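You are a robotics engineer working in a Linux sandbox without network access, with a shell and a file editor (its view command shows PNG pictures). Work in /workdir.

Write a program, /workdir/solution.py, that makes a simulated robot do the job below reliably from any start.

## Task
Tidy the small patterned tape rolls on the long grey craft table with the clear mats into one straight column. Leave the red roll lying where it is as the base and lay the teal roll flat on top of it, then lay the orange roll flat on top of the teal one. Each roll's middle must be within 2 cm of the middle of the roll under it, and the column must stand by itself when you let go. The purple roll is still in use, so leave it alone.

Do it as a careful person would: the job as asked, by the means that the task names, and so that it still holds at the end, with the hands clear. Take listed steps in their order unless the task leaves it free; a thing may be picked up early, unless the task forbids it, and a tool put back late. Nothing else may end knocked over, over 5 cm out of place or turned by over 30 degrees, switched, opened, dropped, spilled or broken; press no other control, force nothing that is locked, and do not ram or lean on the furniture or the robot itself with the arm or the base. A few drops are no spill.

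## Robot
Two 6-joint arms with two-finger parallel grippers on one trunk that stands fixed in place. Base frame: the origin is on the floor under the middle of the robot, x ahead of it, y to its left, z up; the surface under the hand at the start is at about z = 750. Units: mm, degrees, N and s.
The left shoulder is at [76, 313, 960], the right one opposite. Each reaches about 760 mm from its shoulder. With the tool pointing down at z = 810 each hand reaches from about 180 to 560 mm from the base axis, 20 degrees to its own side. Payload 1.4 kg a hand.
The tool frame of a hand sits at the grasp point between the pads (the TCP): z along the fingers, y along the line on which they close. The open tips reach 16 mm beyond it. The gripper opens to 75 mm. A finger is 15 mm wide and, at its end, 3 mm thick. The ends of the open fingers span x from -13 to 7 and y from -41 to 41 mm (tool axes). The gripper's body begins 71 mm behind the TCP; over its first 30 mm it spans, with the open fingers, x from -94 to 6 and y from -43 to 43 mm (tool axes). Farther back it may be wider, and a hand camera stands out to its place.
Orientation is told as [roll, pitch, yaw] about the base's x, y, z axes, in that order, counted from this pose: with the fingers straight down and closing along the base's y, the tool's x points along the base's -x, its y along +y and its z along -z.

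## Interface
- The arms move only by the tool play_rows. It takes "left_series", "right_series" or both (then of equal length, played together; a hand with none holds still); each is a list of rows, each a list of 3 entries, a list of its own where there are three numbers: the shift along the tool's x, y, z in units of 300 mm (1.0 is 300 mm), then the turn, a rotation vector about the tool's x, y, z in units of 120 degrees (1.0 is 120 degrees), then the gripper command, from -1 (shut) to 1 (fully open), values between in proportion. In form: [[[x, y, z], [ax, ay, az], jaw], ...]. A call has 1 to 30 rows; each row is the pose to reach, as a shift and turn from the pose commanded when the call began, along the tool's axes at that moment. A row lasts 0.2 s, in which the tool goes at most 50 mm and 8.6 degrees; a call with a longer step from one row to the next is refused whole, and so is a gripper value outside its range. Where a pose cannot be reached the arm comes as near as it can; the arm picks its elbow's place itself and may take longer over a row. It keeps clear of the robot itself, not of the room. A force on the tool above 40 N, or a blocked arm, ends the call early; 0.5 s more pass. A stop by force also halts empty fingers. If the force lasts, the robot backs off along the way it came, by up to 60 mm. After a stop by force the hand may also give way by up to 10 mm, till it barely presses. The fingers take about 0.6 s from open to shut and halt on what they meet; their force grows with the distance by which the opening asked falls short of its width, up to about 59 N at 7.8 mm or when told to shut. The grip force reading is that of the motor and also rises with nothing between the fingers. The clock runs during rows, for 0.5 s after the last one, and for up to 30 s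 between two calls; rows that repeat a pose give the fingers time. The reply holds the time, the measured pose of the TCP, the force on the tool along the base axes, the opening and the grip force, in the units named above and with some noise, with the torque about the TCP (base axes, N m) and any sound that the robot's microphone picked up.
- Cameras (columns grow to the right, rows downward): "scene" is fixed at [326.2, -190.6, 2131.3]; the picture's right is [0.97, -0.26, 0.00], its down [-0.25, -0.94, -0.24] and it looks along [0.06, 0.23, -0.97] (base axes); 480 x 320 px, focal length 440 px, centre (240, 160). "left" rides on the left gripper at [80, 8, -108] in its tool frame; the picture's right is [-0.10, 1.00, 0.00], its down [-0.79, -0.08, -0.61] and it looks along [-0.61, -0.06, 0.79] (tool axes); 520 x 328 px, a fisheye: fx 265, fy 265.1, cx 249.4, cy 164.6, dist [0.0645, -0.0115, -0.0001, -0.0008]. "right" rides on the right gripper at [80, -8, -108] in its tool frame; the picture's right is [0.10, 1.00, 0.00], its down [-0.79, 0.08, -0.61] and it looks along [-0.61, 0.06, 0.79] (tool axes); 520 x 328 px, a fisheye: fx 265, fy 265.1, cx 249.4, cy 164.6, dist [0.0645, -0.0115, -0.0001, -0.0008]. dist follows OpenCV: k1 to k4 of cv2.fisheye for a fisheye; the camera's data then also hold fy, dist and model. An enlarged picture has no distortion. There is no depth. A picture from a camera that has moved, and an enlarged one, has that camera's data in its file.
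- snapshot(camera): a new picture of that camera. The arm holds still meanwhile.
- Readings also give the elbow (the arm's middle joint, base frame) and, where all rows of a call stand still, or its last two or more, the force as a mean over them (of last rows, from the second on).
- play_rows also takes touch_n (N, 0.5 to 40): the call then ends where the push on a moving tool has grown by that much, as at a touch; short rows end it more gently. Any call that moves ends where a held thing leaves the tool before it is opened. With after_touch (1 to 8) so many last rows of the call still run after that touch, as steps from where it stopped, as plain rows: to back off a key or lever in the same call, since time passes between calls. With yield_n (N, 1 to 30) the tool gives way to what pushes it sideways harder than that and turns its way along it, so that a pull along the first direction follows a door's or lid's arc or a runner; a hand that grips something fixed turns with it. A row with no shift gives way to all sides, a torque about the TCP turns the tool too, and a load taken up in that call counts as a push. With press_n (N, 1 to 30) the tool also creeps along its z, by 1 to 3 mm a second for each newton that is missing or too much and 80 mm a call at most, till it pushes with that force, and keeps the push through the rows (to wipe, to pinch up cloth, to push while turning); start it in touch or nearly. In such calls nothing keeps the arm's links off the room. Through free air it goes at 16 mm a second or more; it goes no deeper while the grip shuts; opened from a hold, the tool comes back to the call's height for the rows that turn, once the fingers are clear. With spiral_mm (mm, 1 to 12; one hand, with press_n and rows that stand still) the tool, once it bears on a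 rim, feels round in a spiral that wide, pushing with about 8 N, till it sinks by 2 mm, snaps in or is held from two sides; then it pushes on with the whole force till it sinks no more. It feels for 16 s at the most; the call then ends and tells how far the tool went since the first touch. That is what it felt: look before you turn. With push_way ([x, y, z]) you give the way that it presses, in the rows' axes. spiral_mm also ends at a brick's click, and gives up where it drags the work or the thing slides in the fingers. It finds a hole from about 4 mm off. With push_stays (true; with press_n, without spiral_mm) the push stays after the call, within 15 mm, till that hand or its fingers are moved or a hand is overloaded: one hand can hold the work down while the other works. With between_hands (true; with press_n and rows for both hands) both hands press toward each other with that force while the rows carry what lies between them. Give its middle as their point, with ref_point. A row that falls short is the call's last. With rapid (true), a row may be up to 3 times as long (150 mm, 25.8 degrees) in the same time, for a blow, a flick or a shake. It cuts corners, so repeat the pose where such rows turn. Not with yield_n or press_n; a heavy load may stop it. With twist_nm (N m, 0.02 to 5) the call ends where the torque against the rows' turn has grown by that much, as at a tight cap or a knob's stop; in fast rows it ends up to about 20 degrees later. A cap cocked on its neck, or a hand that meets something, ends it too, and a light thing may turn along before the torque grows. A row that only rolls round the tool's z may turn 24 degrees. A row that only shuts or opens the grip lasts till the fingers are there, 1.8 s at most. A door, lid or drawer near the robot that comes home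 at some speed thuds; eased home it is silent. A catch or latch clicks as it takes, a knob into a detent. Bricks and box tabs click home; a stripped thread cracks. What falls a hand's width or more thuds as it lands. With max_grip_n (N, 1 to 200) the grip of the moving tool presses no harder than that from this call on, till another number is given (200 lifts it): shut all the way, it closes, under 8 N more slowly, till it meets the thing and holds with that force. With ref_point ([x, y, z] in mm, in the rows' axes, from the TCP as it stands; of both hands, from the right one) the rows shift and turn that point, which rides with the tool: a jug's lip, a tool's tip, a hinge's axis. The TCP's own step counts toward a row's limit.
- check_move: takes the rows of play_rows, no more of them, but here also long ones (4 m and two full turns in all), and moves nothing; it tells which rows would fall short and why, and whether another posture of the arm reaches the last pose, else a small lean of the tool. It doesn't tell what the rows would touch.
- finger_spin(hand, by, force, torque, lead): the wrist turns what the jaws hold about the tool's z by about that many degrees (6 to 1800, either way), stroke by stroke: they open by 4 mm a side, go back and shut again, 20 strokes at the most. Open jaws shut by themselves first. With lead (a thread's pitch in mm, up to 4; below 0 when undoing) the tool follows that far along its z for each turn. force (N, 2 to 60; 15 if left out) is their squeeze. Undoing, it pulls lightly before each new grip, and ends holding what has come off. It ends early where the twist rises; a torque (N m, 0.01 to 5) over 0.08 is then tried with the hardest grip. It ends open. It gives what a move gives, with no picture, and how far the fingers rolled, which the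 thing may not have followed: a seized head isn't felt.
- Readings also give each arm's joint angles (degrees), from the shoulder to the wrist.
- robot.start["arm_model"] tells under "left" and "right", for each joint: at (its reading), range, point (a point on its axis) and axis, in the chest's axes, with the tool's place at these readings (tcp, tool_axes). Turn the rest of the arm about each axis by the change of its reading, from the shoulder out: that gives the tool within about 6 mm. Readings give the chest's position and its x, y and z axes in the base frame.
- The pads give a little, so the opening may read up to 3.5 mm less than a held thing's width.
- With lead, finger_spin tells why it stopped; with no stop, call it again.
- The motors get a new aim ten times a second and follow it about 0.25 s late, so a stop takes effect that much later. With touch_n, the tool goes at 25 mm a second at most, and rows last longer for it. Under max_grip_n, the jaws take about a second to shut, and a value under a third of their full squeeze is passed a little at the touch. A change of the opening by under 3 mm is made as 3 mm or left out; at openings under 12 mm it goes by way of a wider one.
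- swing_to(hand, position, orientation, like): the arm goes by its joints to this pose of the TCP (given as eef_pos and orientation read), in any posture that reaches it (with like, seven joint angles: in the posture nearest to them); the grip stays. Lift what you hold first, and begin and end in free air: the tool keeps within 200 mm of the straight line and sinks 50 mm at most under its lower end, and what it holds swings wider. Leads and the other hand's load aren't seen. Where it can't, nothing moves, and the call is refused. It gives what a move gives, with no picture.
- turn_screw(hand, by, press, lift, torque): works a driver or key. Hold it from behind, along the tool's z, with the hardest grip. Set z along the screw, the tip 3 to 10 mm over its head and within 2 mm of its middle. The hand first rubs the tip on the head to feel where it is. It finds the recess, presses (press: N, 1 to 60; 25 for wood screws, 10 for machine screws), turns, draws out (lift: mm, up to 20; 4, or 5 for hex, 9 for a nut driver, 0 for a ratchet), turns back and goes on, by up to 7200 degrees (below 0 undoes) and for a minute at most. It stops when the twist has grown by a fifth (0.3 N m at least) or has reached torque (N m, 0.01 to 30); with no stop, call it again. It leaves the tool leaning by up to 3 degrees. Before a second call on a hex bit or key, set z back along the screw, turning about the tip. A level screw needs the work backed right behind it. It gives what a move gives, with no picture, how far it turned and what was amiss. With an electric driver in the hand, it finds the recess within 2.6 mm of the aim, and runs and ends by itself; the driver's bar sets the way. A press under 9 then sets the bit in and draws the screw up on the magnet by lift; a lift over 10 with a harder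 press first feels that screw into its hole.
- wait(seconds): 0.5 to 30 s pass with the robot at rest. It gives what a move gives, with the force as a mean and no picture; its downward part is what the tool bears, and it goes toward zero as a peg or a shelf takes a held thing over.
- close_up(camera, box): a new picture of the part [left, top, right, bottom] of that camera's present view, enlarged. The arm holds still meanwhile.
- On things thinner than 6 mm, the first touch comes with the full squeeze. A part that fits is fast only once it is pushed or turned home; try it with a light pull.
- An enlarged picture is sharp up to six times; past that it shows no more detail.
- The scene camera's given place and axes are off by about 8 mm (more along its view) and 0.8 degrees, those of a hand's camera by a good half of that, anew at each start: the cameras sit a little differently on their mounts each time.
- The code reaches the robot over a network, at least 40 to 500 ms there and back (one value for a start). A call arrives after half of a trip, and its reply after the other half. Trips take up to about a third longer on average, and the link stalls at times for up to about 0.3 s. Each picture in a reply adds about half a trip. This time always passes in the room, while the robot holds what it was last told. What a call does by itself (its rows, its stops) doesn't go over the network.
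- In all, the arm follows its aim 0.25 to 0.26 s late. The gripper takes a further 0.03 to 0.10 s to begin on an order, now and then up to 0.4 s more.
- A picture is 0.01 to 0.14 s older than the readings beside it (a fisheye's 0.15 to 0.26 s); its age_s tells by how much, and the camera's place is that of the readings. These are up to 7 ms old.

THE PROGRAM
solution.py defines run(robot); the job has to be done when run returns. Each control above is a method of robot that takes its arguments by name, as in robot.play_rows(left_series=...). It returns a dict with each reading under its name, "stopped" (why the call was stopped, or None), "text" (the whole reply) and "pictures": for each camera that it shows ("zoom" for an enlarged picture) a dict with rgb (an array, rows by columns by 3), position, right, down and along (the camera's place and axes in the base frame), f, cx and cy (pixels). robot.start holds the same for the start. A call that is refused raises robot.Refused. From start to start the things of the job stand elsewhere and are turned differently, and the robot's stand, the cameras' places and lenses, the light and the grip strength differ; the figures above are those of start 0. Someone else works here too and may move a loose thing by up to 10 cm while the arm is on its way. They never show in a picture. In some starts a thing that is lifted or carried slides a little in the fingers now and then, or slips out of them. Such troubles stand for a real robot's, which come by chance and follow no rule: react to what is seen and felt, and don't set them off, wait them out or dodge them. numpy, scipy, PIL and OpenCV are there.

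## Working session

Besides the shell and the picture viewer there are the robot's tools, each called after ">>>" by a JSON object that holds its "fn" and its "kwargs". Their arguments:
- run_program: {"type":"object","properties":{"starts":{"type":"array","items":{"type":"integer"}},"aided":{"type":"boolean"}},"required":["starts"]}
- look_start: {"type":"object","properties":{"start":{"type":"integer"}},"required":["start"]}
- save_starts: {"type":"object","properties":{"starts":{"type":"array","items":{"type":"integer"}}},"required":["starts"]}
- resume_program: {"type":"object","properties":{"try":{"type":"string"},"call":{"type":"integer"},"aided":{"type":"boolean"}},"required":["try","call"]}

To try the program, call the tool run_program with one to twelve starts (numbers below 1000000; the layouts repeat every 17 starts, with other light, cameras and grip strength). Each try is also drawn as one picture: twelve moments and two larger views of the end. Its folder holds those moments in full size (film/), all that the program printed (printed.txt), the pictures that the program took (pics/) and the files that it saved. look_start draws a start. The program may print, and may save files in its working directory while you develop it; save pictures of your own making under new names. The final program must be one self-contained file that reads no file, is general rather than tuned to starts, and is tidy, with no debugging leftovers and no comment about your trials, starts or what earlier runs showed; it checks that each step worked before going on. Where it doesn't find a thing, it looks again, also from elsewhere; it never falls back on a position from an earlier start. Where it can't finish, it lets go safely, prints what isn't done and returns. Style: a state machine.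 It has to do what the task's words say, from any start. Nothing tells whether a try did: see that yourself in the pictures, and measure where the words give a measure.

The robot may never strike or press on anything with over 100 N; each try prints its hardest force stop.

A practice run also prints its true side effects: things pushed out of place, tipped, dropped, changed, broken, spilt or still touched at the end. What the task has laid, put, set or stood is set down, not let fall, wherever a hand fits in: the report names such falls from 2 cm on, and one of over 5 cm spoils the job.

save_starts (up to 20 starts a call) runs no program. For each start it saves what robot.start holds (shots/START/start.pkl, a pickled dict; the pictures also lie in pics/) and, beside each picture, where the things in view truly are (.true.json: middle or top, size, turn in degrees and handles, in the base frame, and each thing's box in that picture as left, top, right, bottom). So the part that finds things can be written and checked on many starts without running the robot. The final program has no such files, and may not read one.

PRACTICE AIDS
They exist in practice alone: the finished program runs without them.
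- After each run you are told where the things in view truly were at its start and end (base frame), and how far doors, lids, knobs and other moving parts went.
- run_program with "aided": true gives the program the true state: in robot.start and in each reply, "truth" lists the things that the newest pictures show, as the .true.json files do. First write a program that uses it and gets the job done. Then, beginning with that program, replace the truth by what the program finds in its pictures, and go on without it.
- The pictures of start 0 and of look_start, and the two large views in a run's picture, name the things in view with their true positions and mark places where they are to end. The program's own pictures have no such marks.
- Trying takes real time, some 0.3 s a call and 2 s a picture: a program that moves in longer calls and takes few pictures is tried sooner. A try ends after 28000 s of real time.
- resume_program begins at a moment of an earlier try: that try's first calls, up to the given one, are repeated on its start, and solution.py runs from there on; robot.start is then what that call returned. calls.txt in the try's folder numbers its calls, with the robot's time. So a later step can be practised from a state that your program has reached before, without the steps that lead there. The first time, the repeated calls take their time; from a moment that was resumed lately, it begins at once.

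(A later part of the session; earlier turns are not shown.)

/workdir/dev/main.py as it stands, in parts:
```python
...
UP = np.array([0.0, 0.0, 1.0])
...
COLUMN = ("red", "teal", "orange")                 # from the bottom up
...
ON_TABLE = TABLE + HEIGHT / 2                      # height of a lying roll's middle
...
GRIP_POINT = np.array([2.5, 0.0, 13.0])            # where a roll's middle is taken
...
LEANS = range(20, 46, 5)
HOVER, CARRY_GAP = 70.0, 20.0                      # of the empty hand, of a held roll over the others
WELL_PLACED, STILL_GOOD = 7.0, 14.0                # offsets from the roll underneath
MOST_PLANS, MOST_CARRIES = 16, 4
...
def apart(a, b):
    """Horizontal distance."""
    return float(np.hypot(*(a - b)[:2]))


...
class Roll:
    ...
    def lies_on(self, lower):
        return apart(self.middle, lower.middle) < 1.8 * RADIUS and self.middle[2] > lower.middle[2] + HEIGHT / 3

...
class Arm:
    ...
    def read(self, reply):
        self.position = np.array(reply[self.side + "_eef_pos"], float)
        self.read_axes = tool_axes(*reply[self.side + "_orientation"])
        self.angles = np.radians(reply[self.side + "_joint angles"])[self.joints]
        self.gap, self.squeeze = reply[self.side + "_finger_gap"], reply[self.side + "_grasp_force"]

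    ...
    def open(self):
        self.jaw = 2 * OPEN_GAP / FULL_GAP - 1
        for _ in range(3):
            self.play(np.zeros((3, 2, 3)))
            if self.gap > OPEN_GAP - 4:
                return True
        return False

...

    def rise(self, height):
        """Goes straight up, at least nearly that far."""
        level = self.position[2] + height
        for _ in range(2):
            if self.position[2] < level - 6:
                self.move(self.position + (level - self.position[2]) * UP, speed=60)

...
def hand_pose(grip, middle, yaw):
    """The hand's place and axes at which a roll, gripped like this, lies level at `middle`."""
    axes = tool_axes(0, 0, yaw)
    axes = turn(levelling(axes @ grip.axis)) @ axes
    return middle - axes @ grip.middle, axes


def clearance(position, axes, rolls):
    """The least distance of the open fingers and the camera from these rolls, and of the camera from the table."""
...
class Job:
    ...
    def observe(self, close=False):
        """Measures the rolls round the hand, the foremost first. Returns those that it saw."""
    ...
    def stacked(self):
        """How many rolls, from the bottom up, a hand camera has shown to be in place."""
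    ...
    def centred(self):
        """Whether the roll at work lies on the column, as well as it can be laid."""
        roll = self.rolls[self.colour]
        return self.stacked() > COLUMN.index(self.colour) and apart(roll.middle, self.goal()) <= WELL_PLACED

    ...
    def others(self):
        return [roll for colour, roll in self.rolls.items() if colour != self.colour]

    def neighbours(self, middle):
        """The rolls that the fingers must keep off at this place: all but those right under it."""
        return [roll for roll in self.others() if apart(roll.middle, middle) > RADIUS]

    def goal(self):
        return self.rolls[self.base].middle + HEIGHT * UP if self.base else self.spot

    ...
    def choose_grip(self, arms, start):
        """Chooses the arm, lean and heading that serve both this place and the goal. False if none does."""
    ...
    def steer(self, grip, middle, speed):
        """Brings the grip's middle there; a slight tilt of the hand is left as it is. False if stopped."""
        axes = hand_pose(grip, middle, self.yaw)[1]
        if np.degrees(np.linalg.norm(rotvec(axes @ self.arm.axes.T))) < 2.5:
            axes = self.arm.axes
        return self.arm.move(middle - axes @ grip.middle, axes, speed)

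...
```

```bash
cd /workdir && sed -n 480,960p dev/main.py
```

```text
    def __init__(self, robot):
        self.robot = robot
        self.arms = [Arm(robot, side) for side in ("left", "right")]
        self.rolls = {}             # where each roll was last seen
        self.arm = self.arms[0]     # the arm at work
        self.colour = None          # the roll that it is to move
        self.base = None            # the roll on which that is to lie; None: on the table, at `spot`
        self.spot = None
        self.grip = None            # the roll in the tool frame, as planned
        self.held = None            # the same as seen, while it is in the fingers
        self.yaw = None
        self.plans = self.carries = self.misses = 0
        self.redone = set()         # rolls that were laid a second time to centre them
        self.trouble = None         # why the job can't be finished

    def run(self):
        state = self.survey
        while state:
            try:
                state = state()
            except self.robot.Refused as refusal:
                if self.trouble:
                    return self.report()
                state = self.give_up(f"a call was refused ({refusal})")

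    def give_up(self, trouble):
        self.trouble = trouble
        return self.set_aside if self.arm.holds() else self.finish

    def out_of_reach(self, colour):
        """Gives up only on what a hand camera has shown: the scene camera may be some centimetres off."""
        if self.rolls[colour].seen:
            return self.give_up(f"no hand can get at the {colour} roll")
        del self.rolls[colour]
        return self.search

    def report(self):
        left = COLUMN[self.stacked():]
        if left:
            print(f"Not done: {' and '.join(left)} not stacked, because {self.trouble}.")
        else:
            print("Done: teal lies on red and orange on teal.")

    # ---- looking ----

    def observe(self, close=False):
        """Measures the rolls round the hand, the foremost first. Returns those that it saw."""
        arm, seen, hidden = self.arm, {}, {}
        view = arm.look(close)
        known = dict(self.rolls)
        if self.held:
            known.pop(self.colour)
            self.rolls[self.colour] = self.held.moved(arm.axes, np.zeros(3), arm.position)
            roll = self.find_held(view, self.rolls[self.colour])
            view.bodies.append((roll or self.rolls[self.colour]).hull())
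            if roll:
                seen[self.colour] = roll
        for colour in sorted(known, key=lambda c: apart(known[c].middle, view.eye) - 3 * known[c].middle[2]):
            place = known[colour].middle
            if apart(place, arm.position) > 200:
                continue
            guesses = [place]
            for upper, roll in {**seen, **hidden}.items():
                if upper in known and known[upper].lies_on(known[colour]):
                    under = np.r_[place[:2], roll.middle[2] - HEIGHT] if roll.tilt < 8 else place
                    guesses = [under + (roll.middle - known[upper].middle) * [1, 1, 0], under]
            roll = view.search(colour, place - 130, place + 130, place[2], known[colour])
            if not roll or roll.support < 0.65:
                fits = [roll, view.follow(colour, guesses), colour == self.colour and view.search_leaning(colour, place)]
                roll = max(filter(None, fits), key=lambda fit: fit.support, default=None)
            if roll:
                seen[colour] = roll
                view.bodies.append(roll.hull())
            elif len(guesses) > 1:
                hidden[colour] = Roll(guesses[0], known[colour].axis, seen=known[colour].seen)
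        self.note({**seen, **hidden})
        if self.held and self.colour in seen:
            self.held = self.rolls[self.colour].moved(arm.axes.T, arm.position, np.zeros(3))
        return set(seen)

    def confirm(self, view, colour, guesses, least):
        """Checks the scene camera's guesses in enlarged pictures. Returns the roll's place, or None."""
        best, size = None, np.array([90, 60])
        for guess in guesses:
            corner = np.clip(view.project(guess.middle) - size / 2, 0, view.value.shape[::-1] - size).astype(int)
            zoom = self.robot.close_up(camera="scene", box=np.r_[corner, corner + size].tolist())["pictures"]["zoom"]
            roll = View(zoom).fit(colour, guess, shift_sd=(30, 30, 0.1))
            if roll.support * roll.seen > least:
                best, least = roll.middle, roll.support * roll.seen
                if least > 0.6:
                    break
        return best

    def find_held(self, view, guess):
        """The roll in the fingers, which may have slid or swung there, or None."""
        fits = [view.fit(self.colour, guess, slack=3.0)]
        if fits[0].support < 0.7:
            for swing in np.radians([-50, -25, 0, 25, 50]):
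                swung = guess.moved(turn(swing * self.arm.axes[:, 1]), guess.middle, guess.middle - 4 * UP)
                fits.append(view.fit(self.colour, swung, tilt_sd=15.0))
        best = max(fits, key=lambda roll: roll.support)
        return best if best.support > view.enough - 0.05 and np.linalg.norm(best.middle - guess.middle) < RADIUS else None

    def note(self, found):
        """Notes these rolls' poses, and corrects them and the tool's tilt by the nearest one that lies flat."""
        arm = self.arm
        self.rolls.update(found)
        lying = [colour for colour in self.rolls if not (self.held and colour == self.colour)]
        for colour in sorted(set(found) & set(lying), key=lambda c: apart(found[c].middle, arm.position)):
            roll = found[colour]
            may_lean = any(STILL_GOOD < apart(roll.middle, self.rolls[c].middle) < 2 * RADIUS for c in lying)
            correction = turn(levelling(roll.axis))
            skew = arm.read_axes.T @ correction @ arm.axes
            if roll.seen > 0.7 and roll.support > 0.6 and not may_lean and np.linalg.norm(rotvec(skew)) < MOST_SKEW:
                arm.skew = skew
                self.rolls.update({c: r.moved(correction, arm.position, arm.position) for c, r in found.items()})
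                break

    def stacked(self):
        """How many rolls, from the bottom up, a hand camera has shown to be in place."""
        count = 1
        for below, colour in zip(COLUMN, COLUMN[1:]):
            lower, upper = self.rolls.get(below), self.rolls.get(colour)
            if not (lower and upper and upper.seen) or (self.held and colour == self.colour):
                break
            if not upper.lies_on(lower) or apart(upper.middle, lower.middle) > STILL_GOOD or upper.tilt > 8:
                break
            count += 1
        return count

    def missing(self):
        """The rolls that the next step needs and whose place isn't known."""
        return [colour for colour in COLUMN[:self.stacked() + 1] if colour not in self.rolls]

    def centred(self):
        """Whether the roll at work lies on the column, as well as it can be laid."""
        roll = self.rolls[self.colour]
        return self.stacked() > COLUMN.index(self.colour) and apart(roll.middle, self.goal()) <= WELL_PLACED

    # ---- planning ----

    def others(self):
        return [roll for colour, roll in self.rolls.items() if colour != self.colour]

    def neighbours(self, middle):
        """The rolls that the fingers must keep off at this place: all but those right under it."""
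        return [roll for roll in self.others() if apart(roll.middle, middle) > RADIUS]

    def goal(self):
        return self.rolls[self.base].middle + HEIGHT * UP if self.base else self.spot

    def is_free(self, spot):
        return all(apart(spot, roll.middle) > 3.4 * RADIUS for roll in self.others())

    def free_spots(self):
        """Clear places on the table between the two arms, the handiest first."""
        spots = [np.array([x, y, ON_TABLE]) for x in range(400, 501, 25) for y in range(-150, 151, 25)]
        start = self.rolls[self.colour].middle
        return sorted(filter(self.is_free, spots), key=lambda spot: apart(spot, start) + 0.7 * (spot[0] + abs(spot[1])))

    def best_yaw(self, arm, grip, middle, margin):
        """The cheapest heading for taking or leaving a roll there: (cost, yaw), or None."""
        options = []
        for swing in range(-70, 71, 10):
            yaw = arm.bearing(middle) + swing
            room = clearance(*hand_pose(grip, middle, yaw), self.neighbours(middle))
            if room > 2:
                options.append((0.15 * abs(swing) + 2 * max(0.0, 16 - room), yaw))
        for cost, yaw in sorted(options):
            if arm.reaches(*hand_pose(grip, middle, yaw), margin):
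                return cost, yaw
        return None

    def choose_grip(self, arms, start):
        """Chooses the arm, lean and heading that serve both this place and the goal. False if none does."""
        for margin in (20, 3):
            options = []
            for arm in arms:
                for lean in LEANS:
                    if options and min(options)[0] <= lean:
                        break
                    take, leave = (self.best_yaw(arm, leaning_grip(lean), end, margin) for end in (start, self.goal()))
                    if take and leave:
                        options.append((lean + take[0] + leave[0], arms.index(arm), lean, take[1]))
            if options:
                _, index, lean, self.yaw = min(options)
                self.arm, self.grip = arms[index], leaning_grip(lean)
                return True
        return False

    def steer(self, grip, middle, speed):
        """Brings the grip's middle there; a slight tilt of the hand is left as it is. False if stopped."""
        axes = hand_pose(grip, middle, self.yaw)[1]
        if np.degrees(np.linalg.norm(rotvec(axes @ self.arm.axes.T))) < 2.5:
            axes = self.arm.axes
        return self.arm.move(middle - axes @ grip.middle, axes, speed)

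    def lift_clear(self, least=ON_TABLE):
        """Raises the held roll over all the others. Returns the height to carry it at."""
        level = max([least] + [roll.middle[2] + HEIGHT for roll in self.others()]) + CARRY_GAP
        self.arm.rise(level - (self.arm.position + self.arm.axes @ self.held.middle)[2])
        return level

    # ---- states ----

    def survey(self):
        """Takes both arms out of the way. The scene camera finds the rolls that are missing or were moved."""
        for arm in self.arms:
            arm.park()
        view = View(self.robot.snapshot(camera="scene")["pictures"]["scene"])
        for colour in sorted(HUES, key=lambda c: -self.rolls[c].middle[2] if c in self.rolls else -np.inf):
            known, guesses = self.rolls.get(colour), view.candidates(colour, *AREA, ON_TABLE)
            if known and (any(roll.lies_on(known) for roll in self.rolls.values())
                          or any(apart(guess.middle, known.middle) < 2 * RADIUS for guess in guesses)):
                continue
            place = self.confirm(view, colour, guesses, least=0.6 if known else 0.4)
            if place is not None:
                self.rolls.pop(colour, None)
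                under = [roll.middle[2] for roll in self.rolls.values() if apart(roll.middle, place) < 1.6 * RADIUS]
                self.rolls[colour] = Roll([*place[:2], max(under) + HEIGHT if under else ON_TABLE])
        return self.plan

    def search(self):
        """Looks over the table with the hand cameras for the rolls that are missing."""
        for arm in self.arms:
            arm.park()
        for arm in self.arms:
            self.arm = arm
            arm.open()
            for x, y in LOOKOUTS:
                place = np.array([x, arm.outward * y, TABLE + 150])
                arm.move(place, tool_axes(0, -LEANS[0], arm.bearing(place) / 2))
                view = arm.look()
                found = {colour: view.search(colour, *AREA, ON_TABLE) for colour in HUES if colour not in self.rolls}
                self.note({colour: roll for colour, roll in found.items() if roll})
                if not self.missing():
                    return self.plan
            arm.park()
        return self.give_up(f"no camera shows the {' or the '.join(self.missing())} roll")

    def plan(self):
        """Decides which roll goes where next, and with which arm."""
        count = self.stacked()
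        if count == len(COLUMN) or self.trouble:
            return self.finish
        self.plans += 1
        if self.plans > MOST_PLANS:
            return self.give_up("too many attempts failed")
        if self.missing():
            return self.search
        self.base, self.colour = COLUMN[count - 1:count + 1]
        in_the_way = [c for c in COLUMN[count + 1:] if c in self.rolls
                      and any(self.rolls[c].lies_on(self.rolls[lower]) for lower in (self.base, self.colour))]
        if in_the_way:
            self.colour = in_the_way[0]
        elif self.choose_grip(self.arms, self.rolls[self.colour].middle):
            return self.approach
        elif not self.choose_grip(self.arms, self.goal()):
            return self.out_of_reach(self.base)
        self.base = None            # by way of the table, where either arm can take it
        for self.spot in self.free_spots()[:3]:
            if self.choose_grip(self.arms, self.rolls[self.colour].middle):
                return self.approach
        return self.out_of_reach(self.colour)

    def approach(self):
        """Hovers over the roll and looks where it is now."""
        arm = self.arm
        self.arms[1 - self.arms.index(arm)].park()
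        arm.open()
        for _ in range(3):
            place = self.rolls[self.colour].middle
            position, axes = hand_pose(self.grip, place, self.yaw)
            arm.move(hovering(position, axes), axes)
            if self.colour not in self.observe():
                del self.rolls[self.colour]
                self.misses += 1
                return self.survey if self.misses % 2 else self.search
            if self.centred() or not self.choose_grip([arm], self.rolls[self.colour].middle):
                break
            if apart(self.rolls[self.colour].middle, place) < 30:
                return self.descend
        return self.plan

    def descend(self):
        """Brings the open fingers down round the roll, in steps that are each checked."""
        arm = self.arm
        for height, tolerance in ((45, 8.0), (24, 4.0), (0, 3.5)):
            for _ in range(4):
                went = self.steer(self.grip, self.rolls[self.colour].middle + height * UP, speed=60)
                if not went or self.colour not in self.observe(close=True):
                    return self.back_off
                place = self.rolls[self.colour].middle
                miss = arm.position + arm.axes @ GRIP_POINT - place - height * UP
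                room = clearance(*hand_pose(self.grip, place, self.yaw), self.neighbours(place))
                if np.hypot(*miss[:2]) > 20 or room < 0 or (not height and miss[2] > 8):
                    return self.back_off
                if np.hypot(*miss[:2]) < tolerance and (height or abs(miss[2]) < 2.5):
                    break
            else:
                return self.back_off
        return self.take

    def back_off(self):
        self.arm.rise(45)
        return self.plan

    def take(self):
        """Shuts the fingers and checks that they have the roll across its middle."""
        arm = self.arm
        if arm.shut():
            self.held = self.rolls[self.colour].moved(arm.axes.T, arm.position, np.zeros(3))
            self.held.middle[1] = 0
            if self.colour in self.observe(close=True):
                self.carries = 0
                return self.carry if self.base else self.set_aside
        self.held = None
        arm.open()
        return self.back_off

    def carry(self):
        """Carries the roll to the side of the column, where it doesn't hide it, and looks where that is now."""
        arm = self.arm
        self.carries += 1
        level = self.lift_clear(ON_TABLE + HEIGHT * COLUMN.index(self.colour))
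        if not arm.holds():
            return self.lost
        if self.carries > MOST_CARRIES:
            return self.set_aside
        heading = self.best_yaw(arm, self.held, self.goal(), 0)
        if not heading:
            return self.set_aside
        position, axes = hand_pose(self.held, np.r_[self.goal()[:2], level], heading[1])
        sides = sorted((position + side * axes[:, 1] for side in (-60, 60)), key=lambda p: apart(p, arm.position))
        for place in (*sides, *(sides - 60 * unit(axes[:, 0] * [1, 1, 0])), position):
            if arm.solve(place, axes) is None:
                continue
            arm.move(place, axes, speed=100)
            if not arm.holds():
                return self.lost
            seen = self.observe()
            if self.colour not in seen:
                return self.set_aside
            if self.base in seen:
                heading = self.best_yaw(arm, self.held, self.goal(), 0)
                if not heading or COLUMN[self.stacked() - 1] != self.base:
                    return self.set_aside
                self.yaw = heading[1]
                return self.centre
        del self.rolls[self.base]
        return self.set_aside

    def centre(self):
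        """Centres the roll just over the column, in steps that are each checked."""
        self.lift_clear()
        for height, tolerance in ((CARRY_GAP, 7.0), (10, 4.5)):
            for _ in range(2):
                went = self.steer(self.held, self.goal() + height * UP, speed=50)
                if not self.arm.holds():
                    return self.lost
                if not went or not {self.colour, self.base} <= self.observe(close=True):
                    return self.carry
                roll = self.rolls[self.colour]
                if apart(roll.middle, self.goal()) > 20 or roll.tilt > 10:
                    return self.carry
                if apart(roll.middle, self.goal()) < tolerance and roll.tilt < 4:
                    break
        return self.touch_down

    def touch_down(self):
        """Lowers the roll the last bit, till it is seen or felt to rest on the column."""
        arm = self.arm
        for step in range(4):
            way = self.goal() - self.rolls[self.colour].middle - 1.5 * UP
            if step:
                way[:2] = 0         # sideways it would drag the column along
            height = arm.position[2]
            arm.move(arm.position + way, speed=30)
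            if not arm.holds():
                return self.lost
            self.observe(close=True)
            miss = self.rolls[self.colour].middle - self.goal()
            if np.hypot(*miss[:2]) > (WELL_PLACED if self.carries < 2 else STILL_GOOD):
                break
            if miss[2] < 1.5 or (step and miss[2] < 5 and height - arm.position[2] < -0.3 * way[2]):
                return self.release
        return self.carry

    def set_aside(self):
        """Lays the roll on a free spot of the table, lowering it till the hand sinks no more."""
        arm = self.arm
        self.base, self.held = None, self.held or self.grip
        level = self.lift_clear()
        for spot in self.free_spots():
            heading = arm.holds() and self.is_free(spot) and self.best_yaw(arm, self.grip, spot, 3)
            if heading:
                self.yaw = heading[1]
                self.steer(self.grip, np.r_[spot[:2], level], speed=100)
                self.observe()
                if self.is_free(spot):
                    break
        while arm.holds() and arm.position[2] > TABLE - 10:
            height = arm.position[2]
            drop = max(8.0, (height - TABLE) / 2 - 10)
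            arm.move(arm.position - drop * UP, speed=40)
            if height - arm.position[2] < 0.3 * drop:
                break
        if not arm.holds():
            return self.lost
        self.observe(close=True)
        return self.release

    def lost(self):
        """The roll has slipped out: it has to be found anew."""
        self.held = None
        del self.rolls[self.colour]
        self.arm.rise(45)
        return self.survey

    def release(self):
        """Opens the fingers and lifts them straight off."""
        if not self.arm.open():
            self.trouble = "the fingers don't open"
            return self.report
        self.held = None
        self.arm.rise(40)
        return self.inspect

    def inspect(self):
        """Checks how the roll lies by itself. One that is off centre is laid once more."""
        if self.colour not in self.observe(close=True) and self.colour not in self.observe():
            del self.rolls[self.colour]
        elif self.base and self.colour not in self.redone and not self.centred():
            if self.choose_grip([self.arm], self.rolls[self.colour].middle):
                self.redone.add(self.colour)
                return self.approach
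        return self.survey

    def finish(self):
        for arm in self.arms:
            arm.park()
        return self.report


def run(robot):
    Job(robot).run()
```

```bash
cd /workdir && cp dev/main.py dev/main_v4.py && python3 - <<'EOF'
import re
p='dev/main.py'
s=open(p).read()
def rep(a,b,n=1):
    global s
    assert s.count(a)==n,(a,s.count(a))
    s=s.replace(a,b)

rep('''        self.redone = set()         # rolls that were laid a second time to centre them
''','')
rep('''    def centred(self):
        """Whether the roll at work lies on the column, as well as it can be laid."""
        roll = self.rolls[self.colour]
        return self.stacked() > COLUMN.index(self.colour) and apart(roll.middle, self.goal()) <= WELL_PLACED

''','')
rep('''            if self.centred() or not self.choose_grip([arm], self.rolls[self.colour].middle):
                break
''','''            if self.colour in COLUMN[:self.stacked()] or not self.choose_grip([arm], self.rolls[self.colour].middle):
                break
''')
rep('''        """Checks how the roll lies by itself. One that is off centre is laid once more."""
        if self.colour not in self.observe(close=True) and self.colour not in self.observe():
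            del self.rolls[self.colour]
        elif self.base and self.colour not in self.redone and not self.centred():
            if self.choose_grip([self.arm], self.rolls[self.colour].middle):
                self.redone.add(self.colour)
                return self.approach
        return self.survey
''','''        """Measures how the roll lies by itself."""
        if self.colour not in self.observe(close=True) and self.colour not in self.observe():
            del self.rolls[self.colour]
        return self.survey
''')
rep('''    def rise(self, height):
        """Goes straight up, at least nearly that far."""
        level = self.position[2] + height
        for _ in range(2):
''','''    def rise_to(self, level):
        """Goes straight up, at least nearly that high."""
        for _ in range(4):
''')
rep('''        self.arm.rise(level - (self.arm.position + self.arm.axes @ self.held.middle)[2])
        return level
''','''        self.arm.rise_to(level - (self.arm.axes @ self.held.middle)[2])
        return level

    def withdraw(self):
        """Raises the empty hand over all the rolls."""
        self.arm.rise_to(max([ON_TABLE] + [roll.middle[2] for roll in self.rolls.values()]) + HAND_GAP)
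''')
rep('''        self.arm.rise(45)
        return self.plan
''','''        self.withdraw()
        return self.plan
''')
rep('''        self.arm.rise(45)
        return self.survey
''','''        self.withdraw()
        return self.survey
''')
rep('''        self.arm.rise(40)
        return self.inspect
''','''        self.withdraw()
        return self.inspect
''')
rep('''HOVER, CARRY_GAP = 70.0, 20.0                      # of the empty hand, of a held roll over the others
''','''HOVER, HAND_GAP = 70.0, 52.0                       # of the empty hand over a roll, coming and going
CARRY_GAP = 20.0                                   # of a held roll over the others
''')
# take a roll that lies on another a little higher
rep('''        arm = self.arm
        for height, tolerance in ((45, 8.0), (24, 4.0), (0, 3.5)):
            for _ in range(4):
                went = self.steer(self.grip, self.rolls[self.colour].middle + height * UP, speed=60)
                if not went or self.colour not in self.observe(close=True):
                    return self.back_off
                place = self.rolls[self.colour].middle
                miss = arm.position + arm.axes @ GRIP_POINT - place - height * UP
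                room = clearance(*hand_pose(self.grip, place, self.yaw), self.neighbours(place))
                if np.hypot(*miss[:2]) > 20 or room < 0 or (not height and miss[2] > 8):
                    return self.back_off
                if np.hypot(*miss[:2]) < tolerance and (height or abs(miss[2]) < 2.5):
                    break
''','''        arm = self.arm
        last = 3.5 if any(self.rolls[self.colour].lies_on(roll) for roll in self.others()) else 0   # spares the lower
        for height, tolerance in ((45, 8.0), (24, 4.0), (last, 3.5)):
            for _ in range(4):
                went = self.steer(self.grip, self.rolls[self.colour].middle + height * UP, speed=60)
                if not went or self.colour not in self.observe(close=True):
                    return self.back_off
                place = self.rolls[self.colour].middle
                miss = arm.position + arm.axes @ GRIP_POINT - place - height * UP
                room = clearance(*hand_pose(self.grip, place, self.yaw), self.neighbours(place))
                if np.hypot(*miss[:2]) > 20 or room < 0 or (height == last and miss[2] > 8):
                    return self.back_off
                if np.hypot(*miss[:2]) < tolerance and (height > last or abs(miss[2]) < 2.5):
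                    break
''')
open(p,'w').write(s)
EOF
cat dev/wrap.py; cat dev/fault.py; cat dev/fbuild.py; cat dev/rel.py; ls runs runs/015
```

```text
# ---------------- development logging ----------------
import pickle as _pickle, functools as _ft
np.set_printoptions(linewidth=220, suppress=True, precision=1)
_LOG = []
import builtins as _b
_OUT = open('dev.txt', 'w')
def _p(*a): _b.print(*a, file=_OUT); _OUT.flush()
_SEQ = []
_OBS = []


class _Rec:
    def __init__(s, r):
        s._r = r; s.start = r.start; s.Refused = r.Refused; s.t = 0; s.n = 0; s.truth = None
    def __getattr__(s, k):
        f = getattr(s._r, k)
        def g(**kw):
            s.n += 1
            rep = f(**kw); _LOG.append((k, kw, rep)); s.t = rep.get('t', s.t)
            if rep.get('truth'):
                tr = rep['truth']; tr = tr['things'] if isinstance(tr, dict) else tr
                now = [t.get('centre') for t in tr if t.get('name') == 'washi tape']
                s.truth = now
            ex = [l for l in rep['text'].split('\n') if 'reach' in l or 'sound' in l or 'hear' in l or 'thud' in l]
            if rep['stopped'] or ex: _p('   !!', s.n, rep['stopped'], ex); _SEQ.append('[!%d %s]' % (s.n, str(rep['stopped'] or ex)[:70]))
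            return rep
        return g


def _patch():
    m0 = Arm.move
    def move(s, position, axes=None, *a, **kw):
        p0 = s.position; ax = s.axes if axes is None else axes
        ok = m0(s, position, axes, *a, **kw)
        _p('   move', s.side[0], position, 'by', position - p0, 'err', s.position - position, np.degrees(rotvec(s.axes @ ax.T)), 'gap', s.gap, s.squeeze)
        return ok
    Arm.move = move
    o0 = Job.observe
    def observe(s, *a, **kw):
        cp = lambda r: r and (r.middle.copy(), r.axis.copy(), r.support, r.seen)
        pre = dict(rolls={c: cp(r) for c, r in s.rolls.items()}, held=cp(s.held), grip=cp(s.grip), colour=s.colour, base=s.base, side=s.arm.side,
                   skew=s.arm.skew.copy(), mounts=list(s.arm.mounts), jaw=s.arm.jaw, state=_SEQ[-1])
        seen = o0(s, *a, **kw)
        _OBS.append(dict(pre, n=s.robot.n, seen=set(seen), after={c: cp(r) for c, r in s.rolls.items()}))
        _p('   look', s.robot.n, 'skew', np.degrees(rotvec(s.arm.skew)), ' | '.join('%s %s t%.1f s%.2f v%.2f' % (c, r.middle, r.tilt, r.support, r.seen) for c, r in s.rolls.items() if c in seen),
              ('HELD %s %s' % (s.held.middle, np.degrees(s.held.axis))) if s.held else '')
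        if s.robot.truth: _p('      true', s.robot.truth)
        return seen
    Job.observe = observe
    f0 = Arm.find_mount
    def fm(s, v):
        n = len(s.mounts); f0(s, v); _p('   mount', s.mounts[n:] )
    Arm.find_mount = fm
    def states(name):
        f = getattr(Job, name)
        @_ft.wraps(f)
        def g(s):
            _p(name.upper(), 'call', s.robot.n, 't', s.robot.t); _SEQ.append(name)
            nxt = f(s)
            if name in ('survey', 'search'): _p('   rolls', {c: r.middle for c, r in s.rolls.items()})
            if name in ('plan', 'approach', 'carry') and s.arm: _p('   plan', s.colour, '->', s.base, s.arm.side, s.grip and round(s.grip.tilt), s.yaw and round(s.yaw))
            return nxt
        setattr(Job, name, g)
    names = list(vars(Job))
    for name in names[names.index('survey'):]:
        if callable(vars(Job)[name]) and not name.startswith('_'): states(name)


_patch()
_run = run


def run(robot):
    try:
        _run(_Rec(robot))
    finally:
        print(' '.join(_SEQ))
        _pickle.dump(_OBS, open('obs.pkl', 'wb'))
        _pickle.dump((robot.start, _LOG), open('log.pkl', 'wb'))


# ---------------- development fault injection ----------------
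_sig = tuple()
def _inject(robot):
    key = '%.1f %.1f' % tuple(robot.start['pictures']['scene']['position'][:2])
    faults = _FAULTS.get(key, [])
    print('faults', faults)
    for fl in faults:
        kind, state, colour, arg = fl
        def mk(kind=kind, state=state, colour=colour, arg=arg, f=getattr(Job, state), done=[]):
            done = []
            def g(s):
                if not done and (colour is None or s.colour == colour):
                    done.append(1); _SEQ.append('<%s>' % kind); a = s.arm
                    if kind == 'drop':      # arg: offset along tool x, y (horizontal), height over goal
                        off = arg[0] * unit(a.axes[:, 0] * [1, 1, 0]) + arg[1] * unit(a.axes[:, 1] * [1, 1, 0]) + arg[2] * UP
                        s.steer(s.held, s.goal() + off, 50); s.steer(s.held, s.goal() + off, 50)
                        j = a.jaw; a.jaw = 0.9; a.play(np.zeros((2, 2, 3))); a.rise(30); a.jaw = j; a.play(np.zeros((6, 2, 3)))
                        return s.lost
                    if kind == 'shift':     # arg: which roll, offset
                        for c in arg[0]: s.rolls[c].middle[:2] += arg[1]
                    if kind == 'blind':     # scene camera doesn't show these
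                        c0 = Job.confirm
                        Job.confirm = lambda s, v, c, g, least: None if c in arg else c0(s, v, c, g, least)
                    if kind == 'gone':      # no camera shows these
                        t0 = View.tint
                        View.tint = lambda v, c: t0(v, c) * (c not in arg)
                    if kind == 'relay':
                        cg = Job.choose_grip; n = []
                        def choose(s, arms, start):
                            if not n: n.append(1); return False
                            return cg(s, arms, start)
                        Job.choose_grip = choose
                return f(s)
            g.__name__ = state
            return g
        setattr(Job, state, mk())


_run2 = run


def run(robot):
    _inject(robot)
    _run2(robot)
import sys,pickle
F=eval(sys.argv[1]); D={}
for n,f in F.items():
    s=pickle.load(open(f'/workdir/shots/{n}/start.pkl','rb')); D['%.1f %.1f'%tuple(s['pictures']['scene']['position'][:2])]=f
open('/workdir/solution.py','w').write(open('/workdir/dev/main.py').read()+open('/workdir/dev/wrap.py').read()+'\n_FAULTS = %r\n'%D+open('/workdir/dev/fault.py').read())
print(list(F))
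import pickle,sys,numpy as np
sys.path.insert(0,'dev'); from main import *
np.set_printoptions(linewidth=220,suppress=True,precision=1)
def tr(rep):
    t=rep.get('truth'); t=t['things'] if isinstance(t,dict) else t
    t=[x for x in t if x['name']=='washi tape']
    return dict(zip(('teal','red','orange','purple'),t)) if len(t)==4 else None
rows=[]
for r in sys.argv[1:]:
    O=pickle.load(open(f'{r}/obs.pkl','rb')); st,log=pickle.load(open(f'{r}/log.pkl','rb'))
    for a,b in zip(O,O[1:]):
        if a['state']=='touch_down' and b['state']=='inspect':
            ta,tb=tr(log[a['n']-1][2]),tr(log[b['n']-1][2])
            if not(ta and tb): continue
            c,bs=a['colour'],a['base']; s=a['side']
            reps=[rep for k,kw,rep in log[:b['n']] if s+'_eef_pos' in rep and k=='play_rows']
            i=max(i for i,x in enumerate(reps) if x[s+'_finger_gap']<60)
            R=tool_axes(*reps[i][s+'_orientation']); H=np.array([-unit(R[:,0]*[1,1,0]),unit(R[:,1]*[1,1,0]),UP])
            d=H@(np.array(tb[c]['centre'])-ta[c]['centre']); db=H@(np.array(tb[bs]['centre'])-ta[bs]['centre'])
            dh=H@(np.array(reps[i+1][s+'_eef_pos'])-reps[i][s+'_eef_pos']); dr=H@(np.array(reps[i+2][s+'_eef_pos'])-reps[i+1][s+'_eef_pos'])
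            m,ax=b['held'][:2] if b['held'] else a['held'][:2]
            tip=(np.array([7,0,16])-m)@ax
            off=np.hypot(*(np.array(tb[c]['centre'])-tb[bs]['centre'])[:2])
            rows.append((np.hypot(*d[:2]),r[5:],c,s[0],'roll',d,'base',db,'hand',dh,'rise',dr,'gap',reps[i][s+'_finger_gap'],'tip %.1f'%tip,'dyaw',tb[c]['yaw']-ta[c]['yaw'],'z',ta[c]['centre'][2],'off %.0f'%off))
rows.sort(key=lambda x:-x[0])
for x in rows[:16]: print(*x[1:])
print(len(rows),np.percentile([x[0] for x in rows],[50,75,90,100]))
print('tips',np.percentile([float(x[14][4:]) for x in rows],[0,5,25,50,75,100]))
print('off',np.percentile([float(x[-1][4:]) for x in rows],[50,75,90,100]))
runs:
002_start0
003_start12
004_start12
007_start0
007_start12
008_start0
008_start2
008_start4
008_start6
009_start0
009_start2
009_start4
009_start6
010_start1
010_start2
010_start3
010_start4
010_start5
010_start6
011_start10
011_start11
011_start13
011_start14
011_start15
011_start16
011_start26
011_start47
011_start55
011_start7
011_start8
011_start9
012_start17
012_start18
012_start19
012_start20
012_start21
012_start22
012_start23
012_start24
012_start25
012_start27
012_start28
012_start29
013_start30
013_start31
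013_start32
013_start33
013_start34
013_start35
014_start30
014_start36
014_start37
014_start38
014_start39
014_start40
014_start42
014_start43
014_start44
014_start45
015_start37
015_start39
015_start45
015_start46
015_start48
015_start49
015_start50
015_start51
015_start52
015_start53
015_start54
015_start56ls: cannot access 'runs/015': No such file or directory
```

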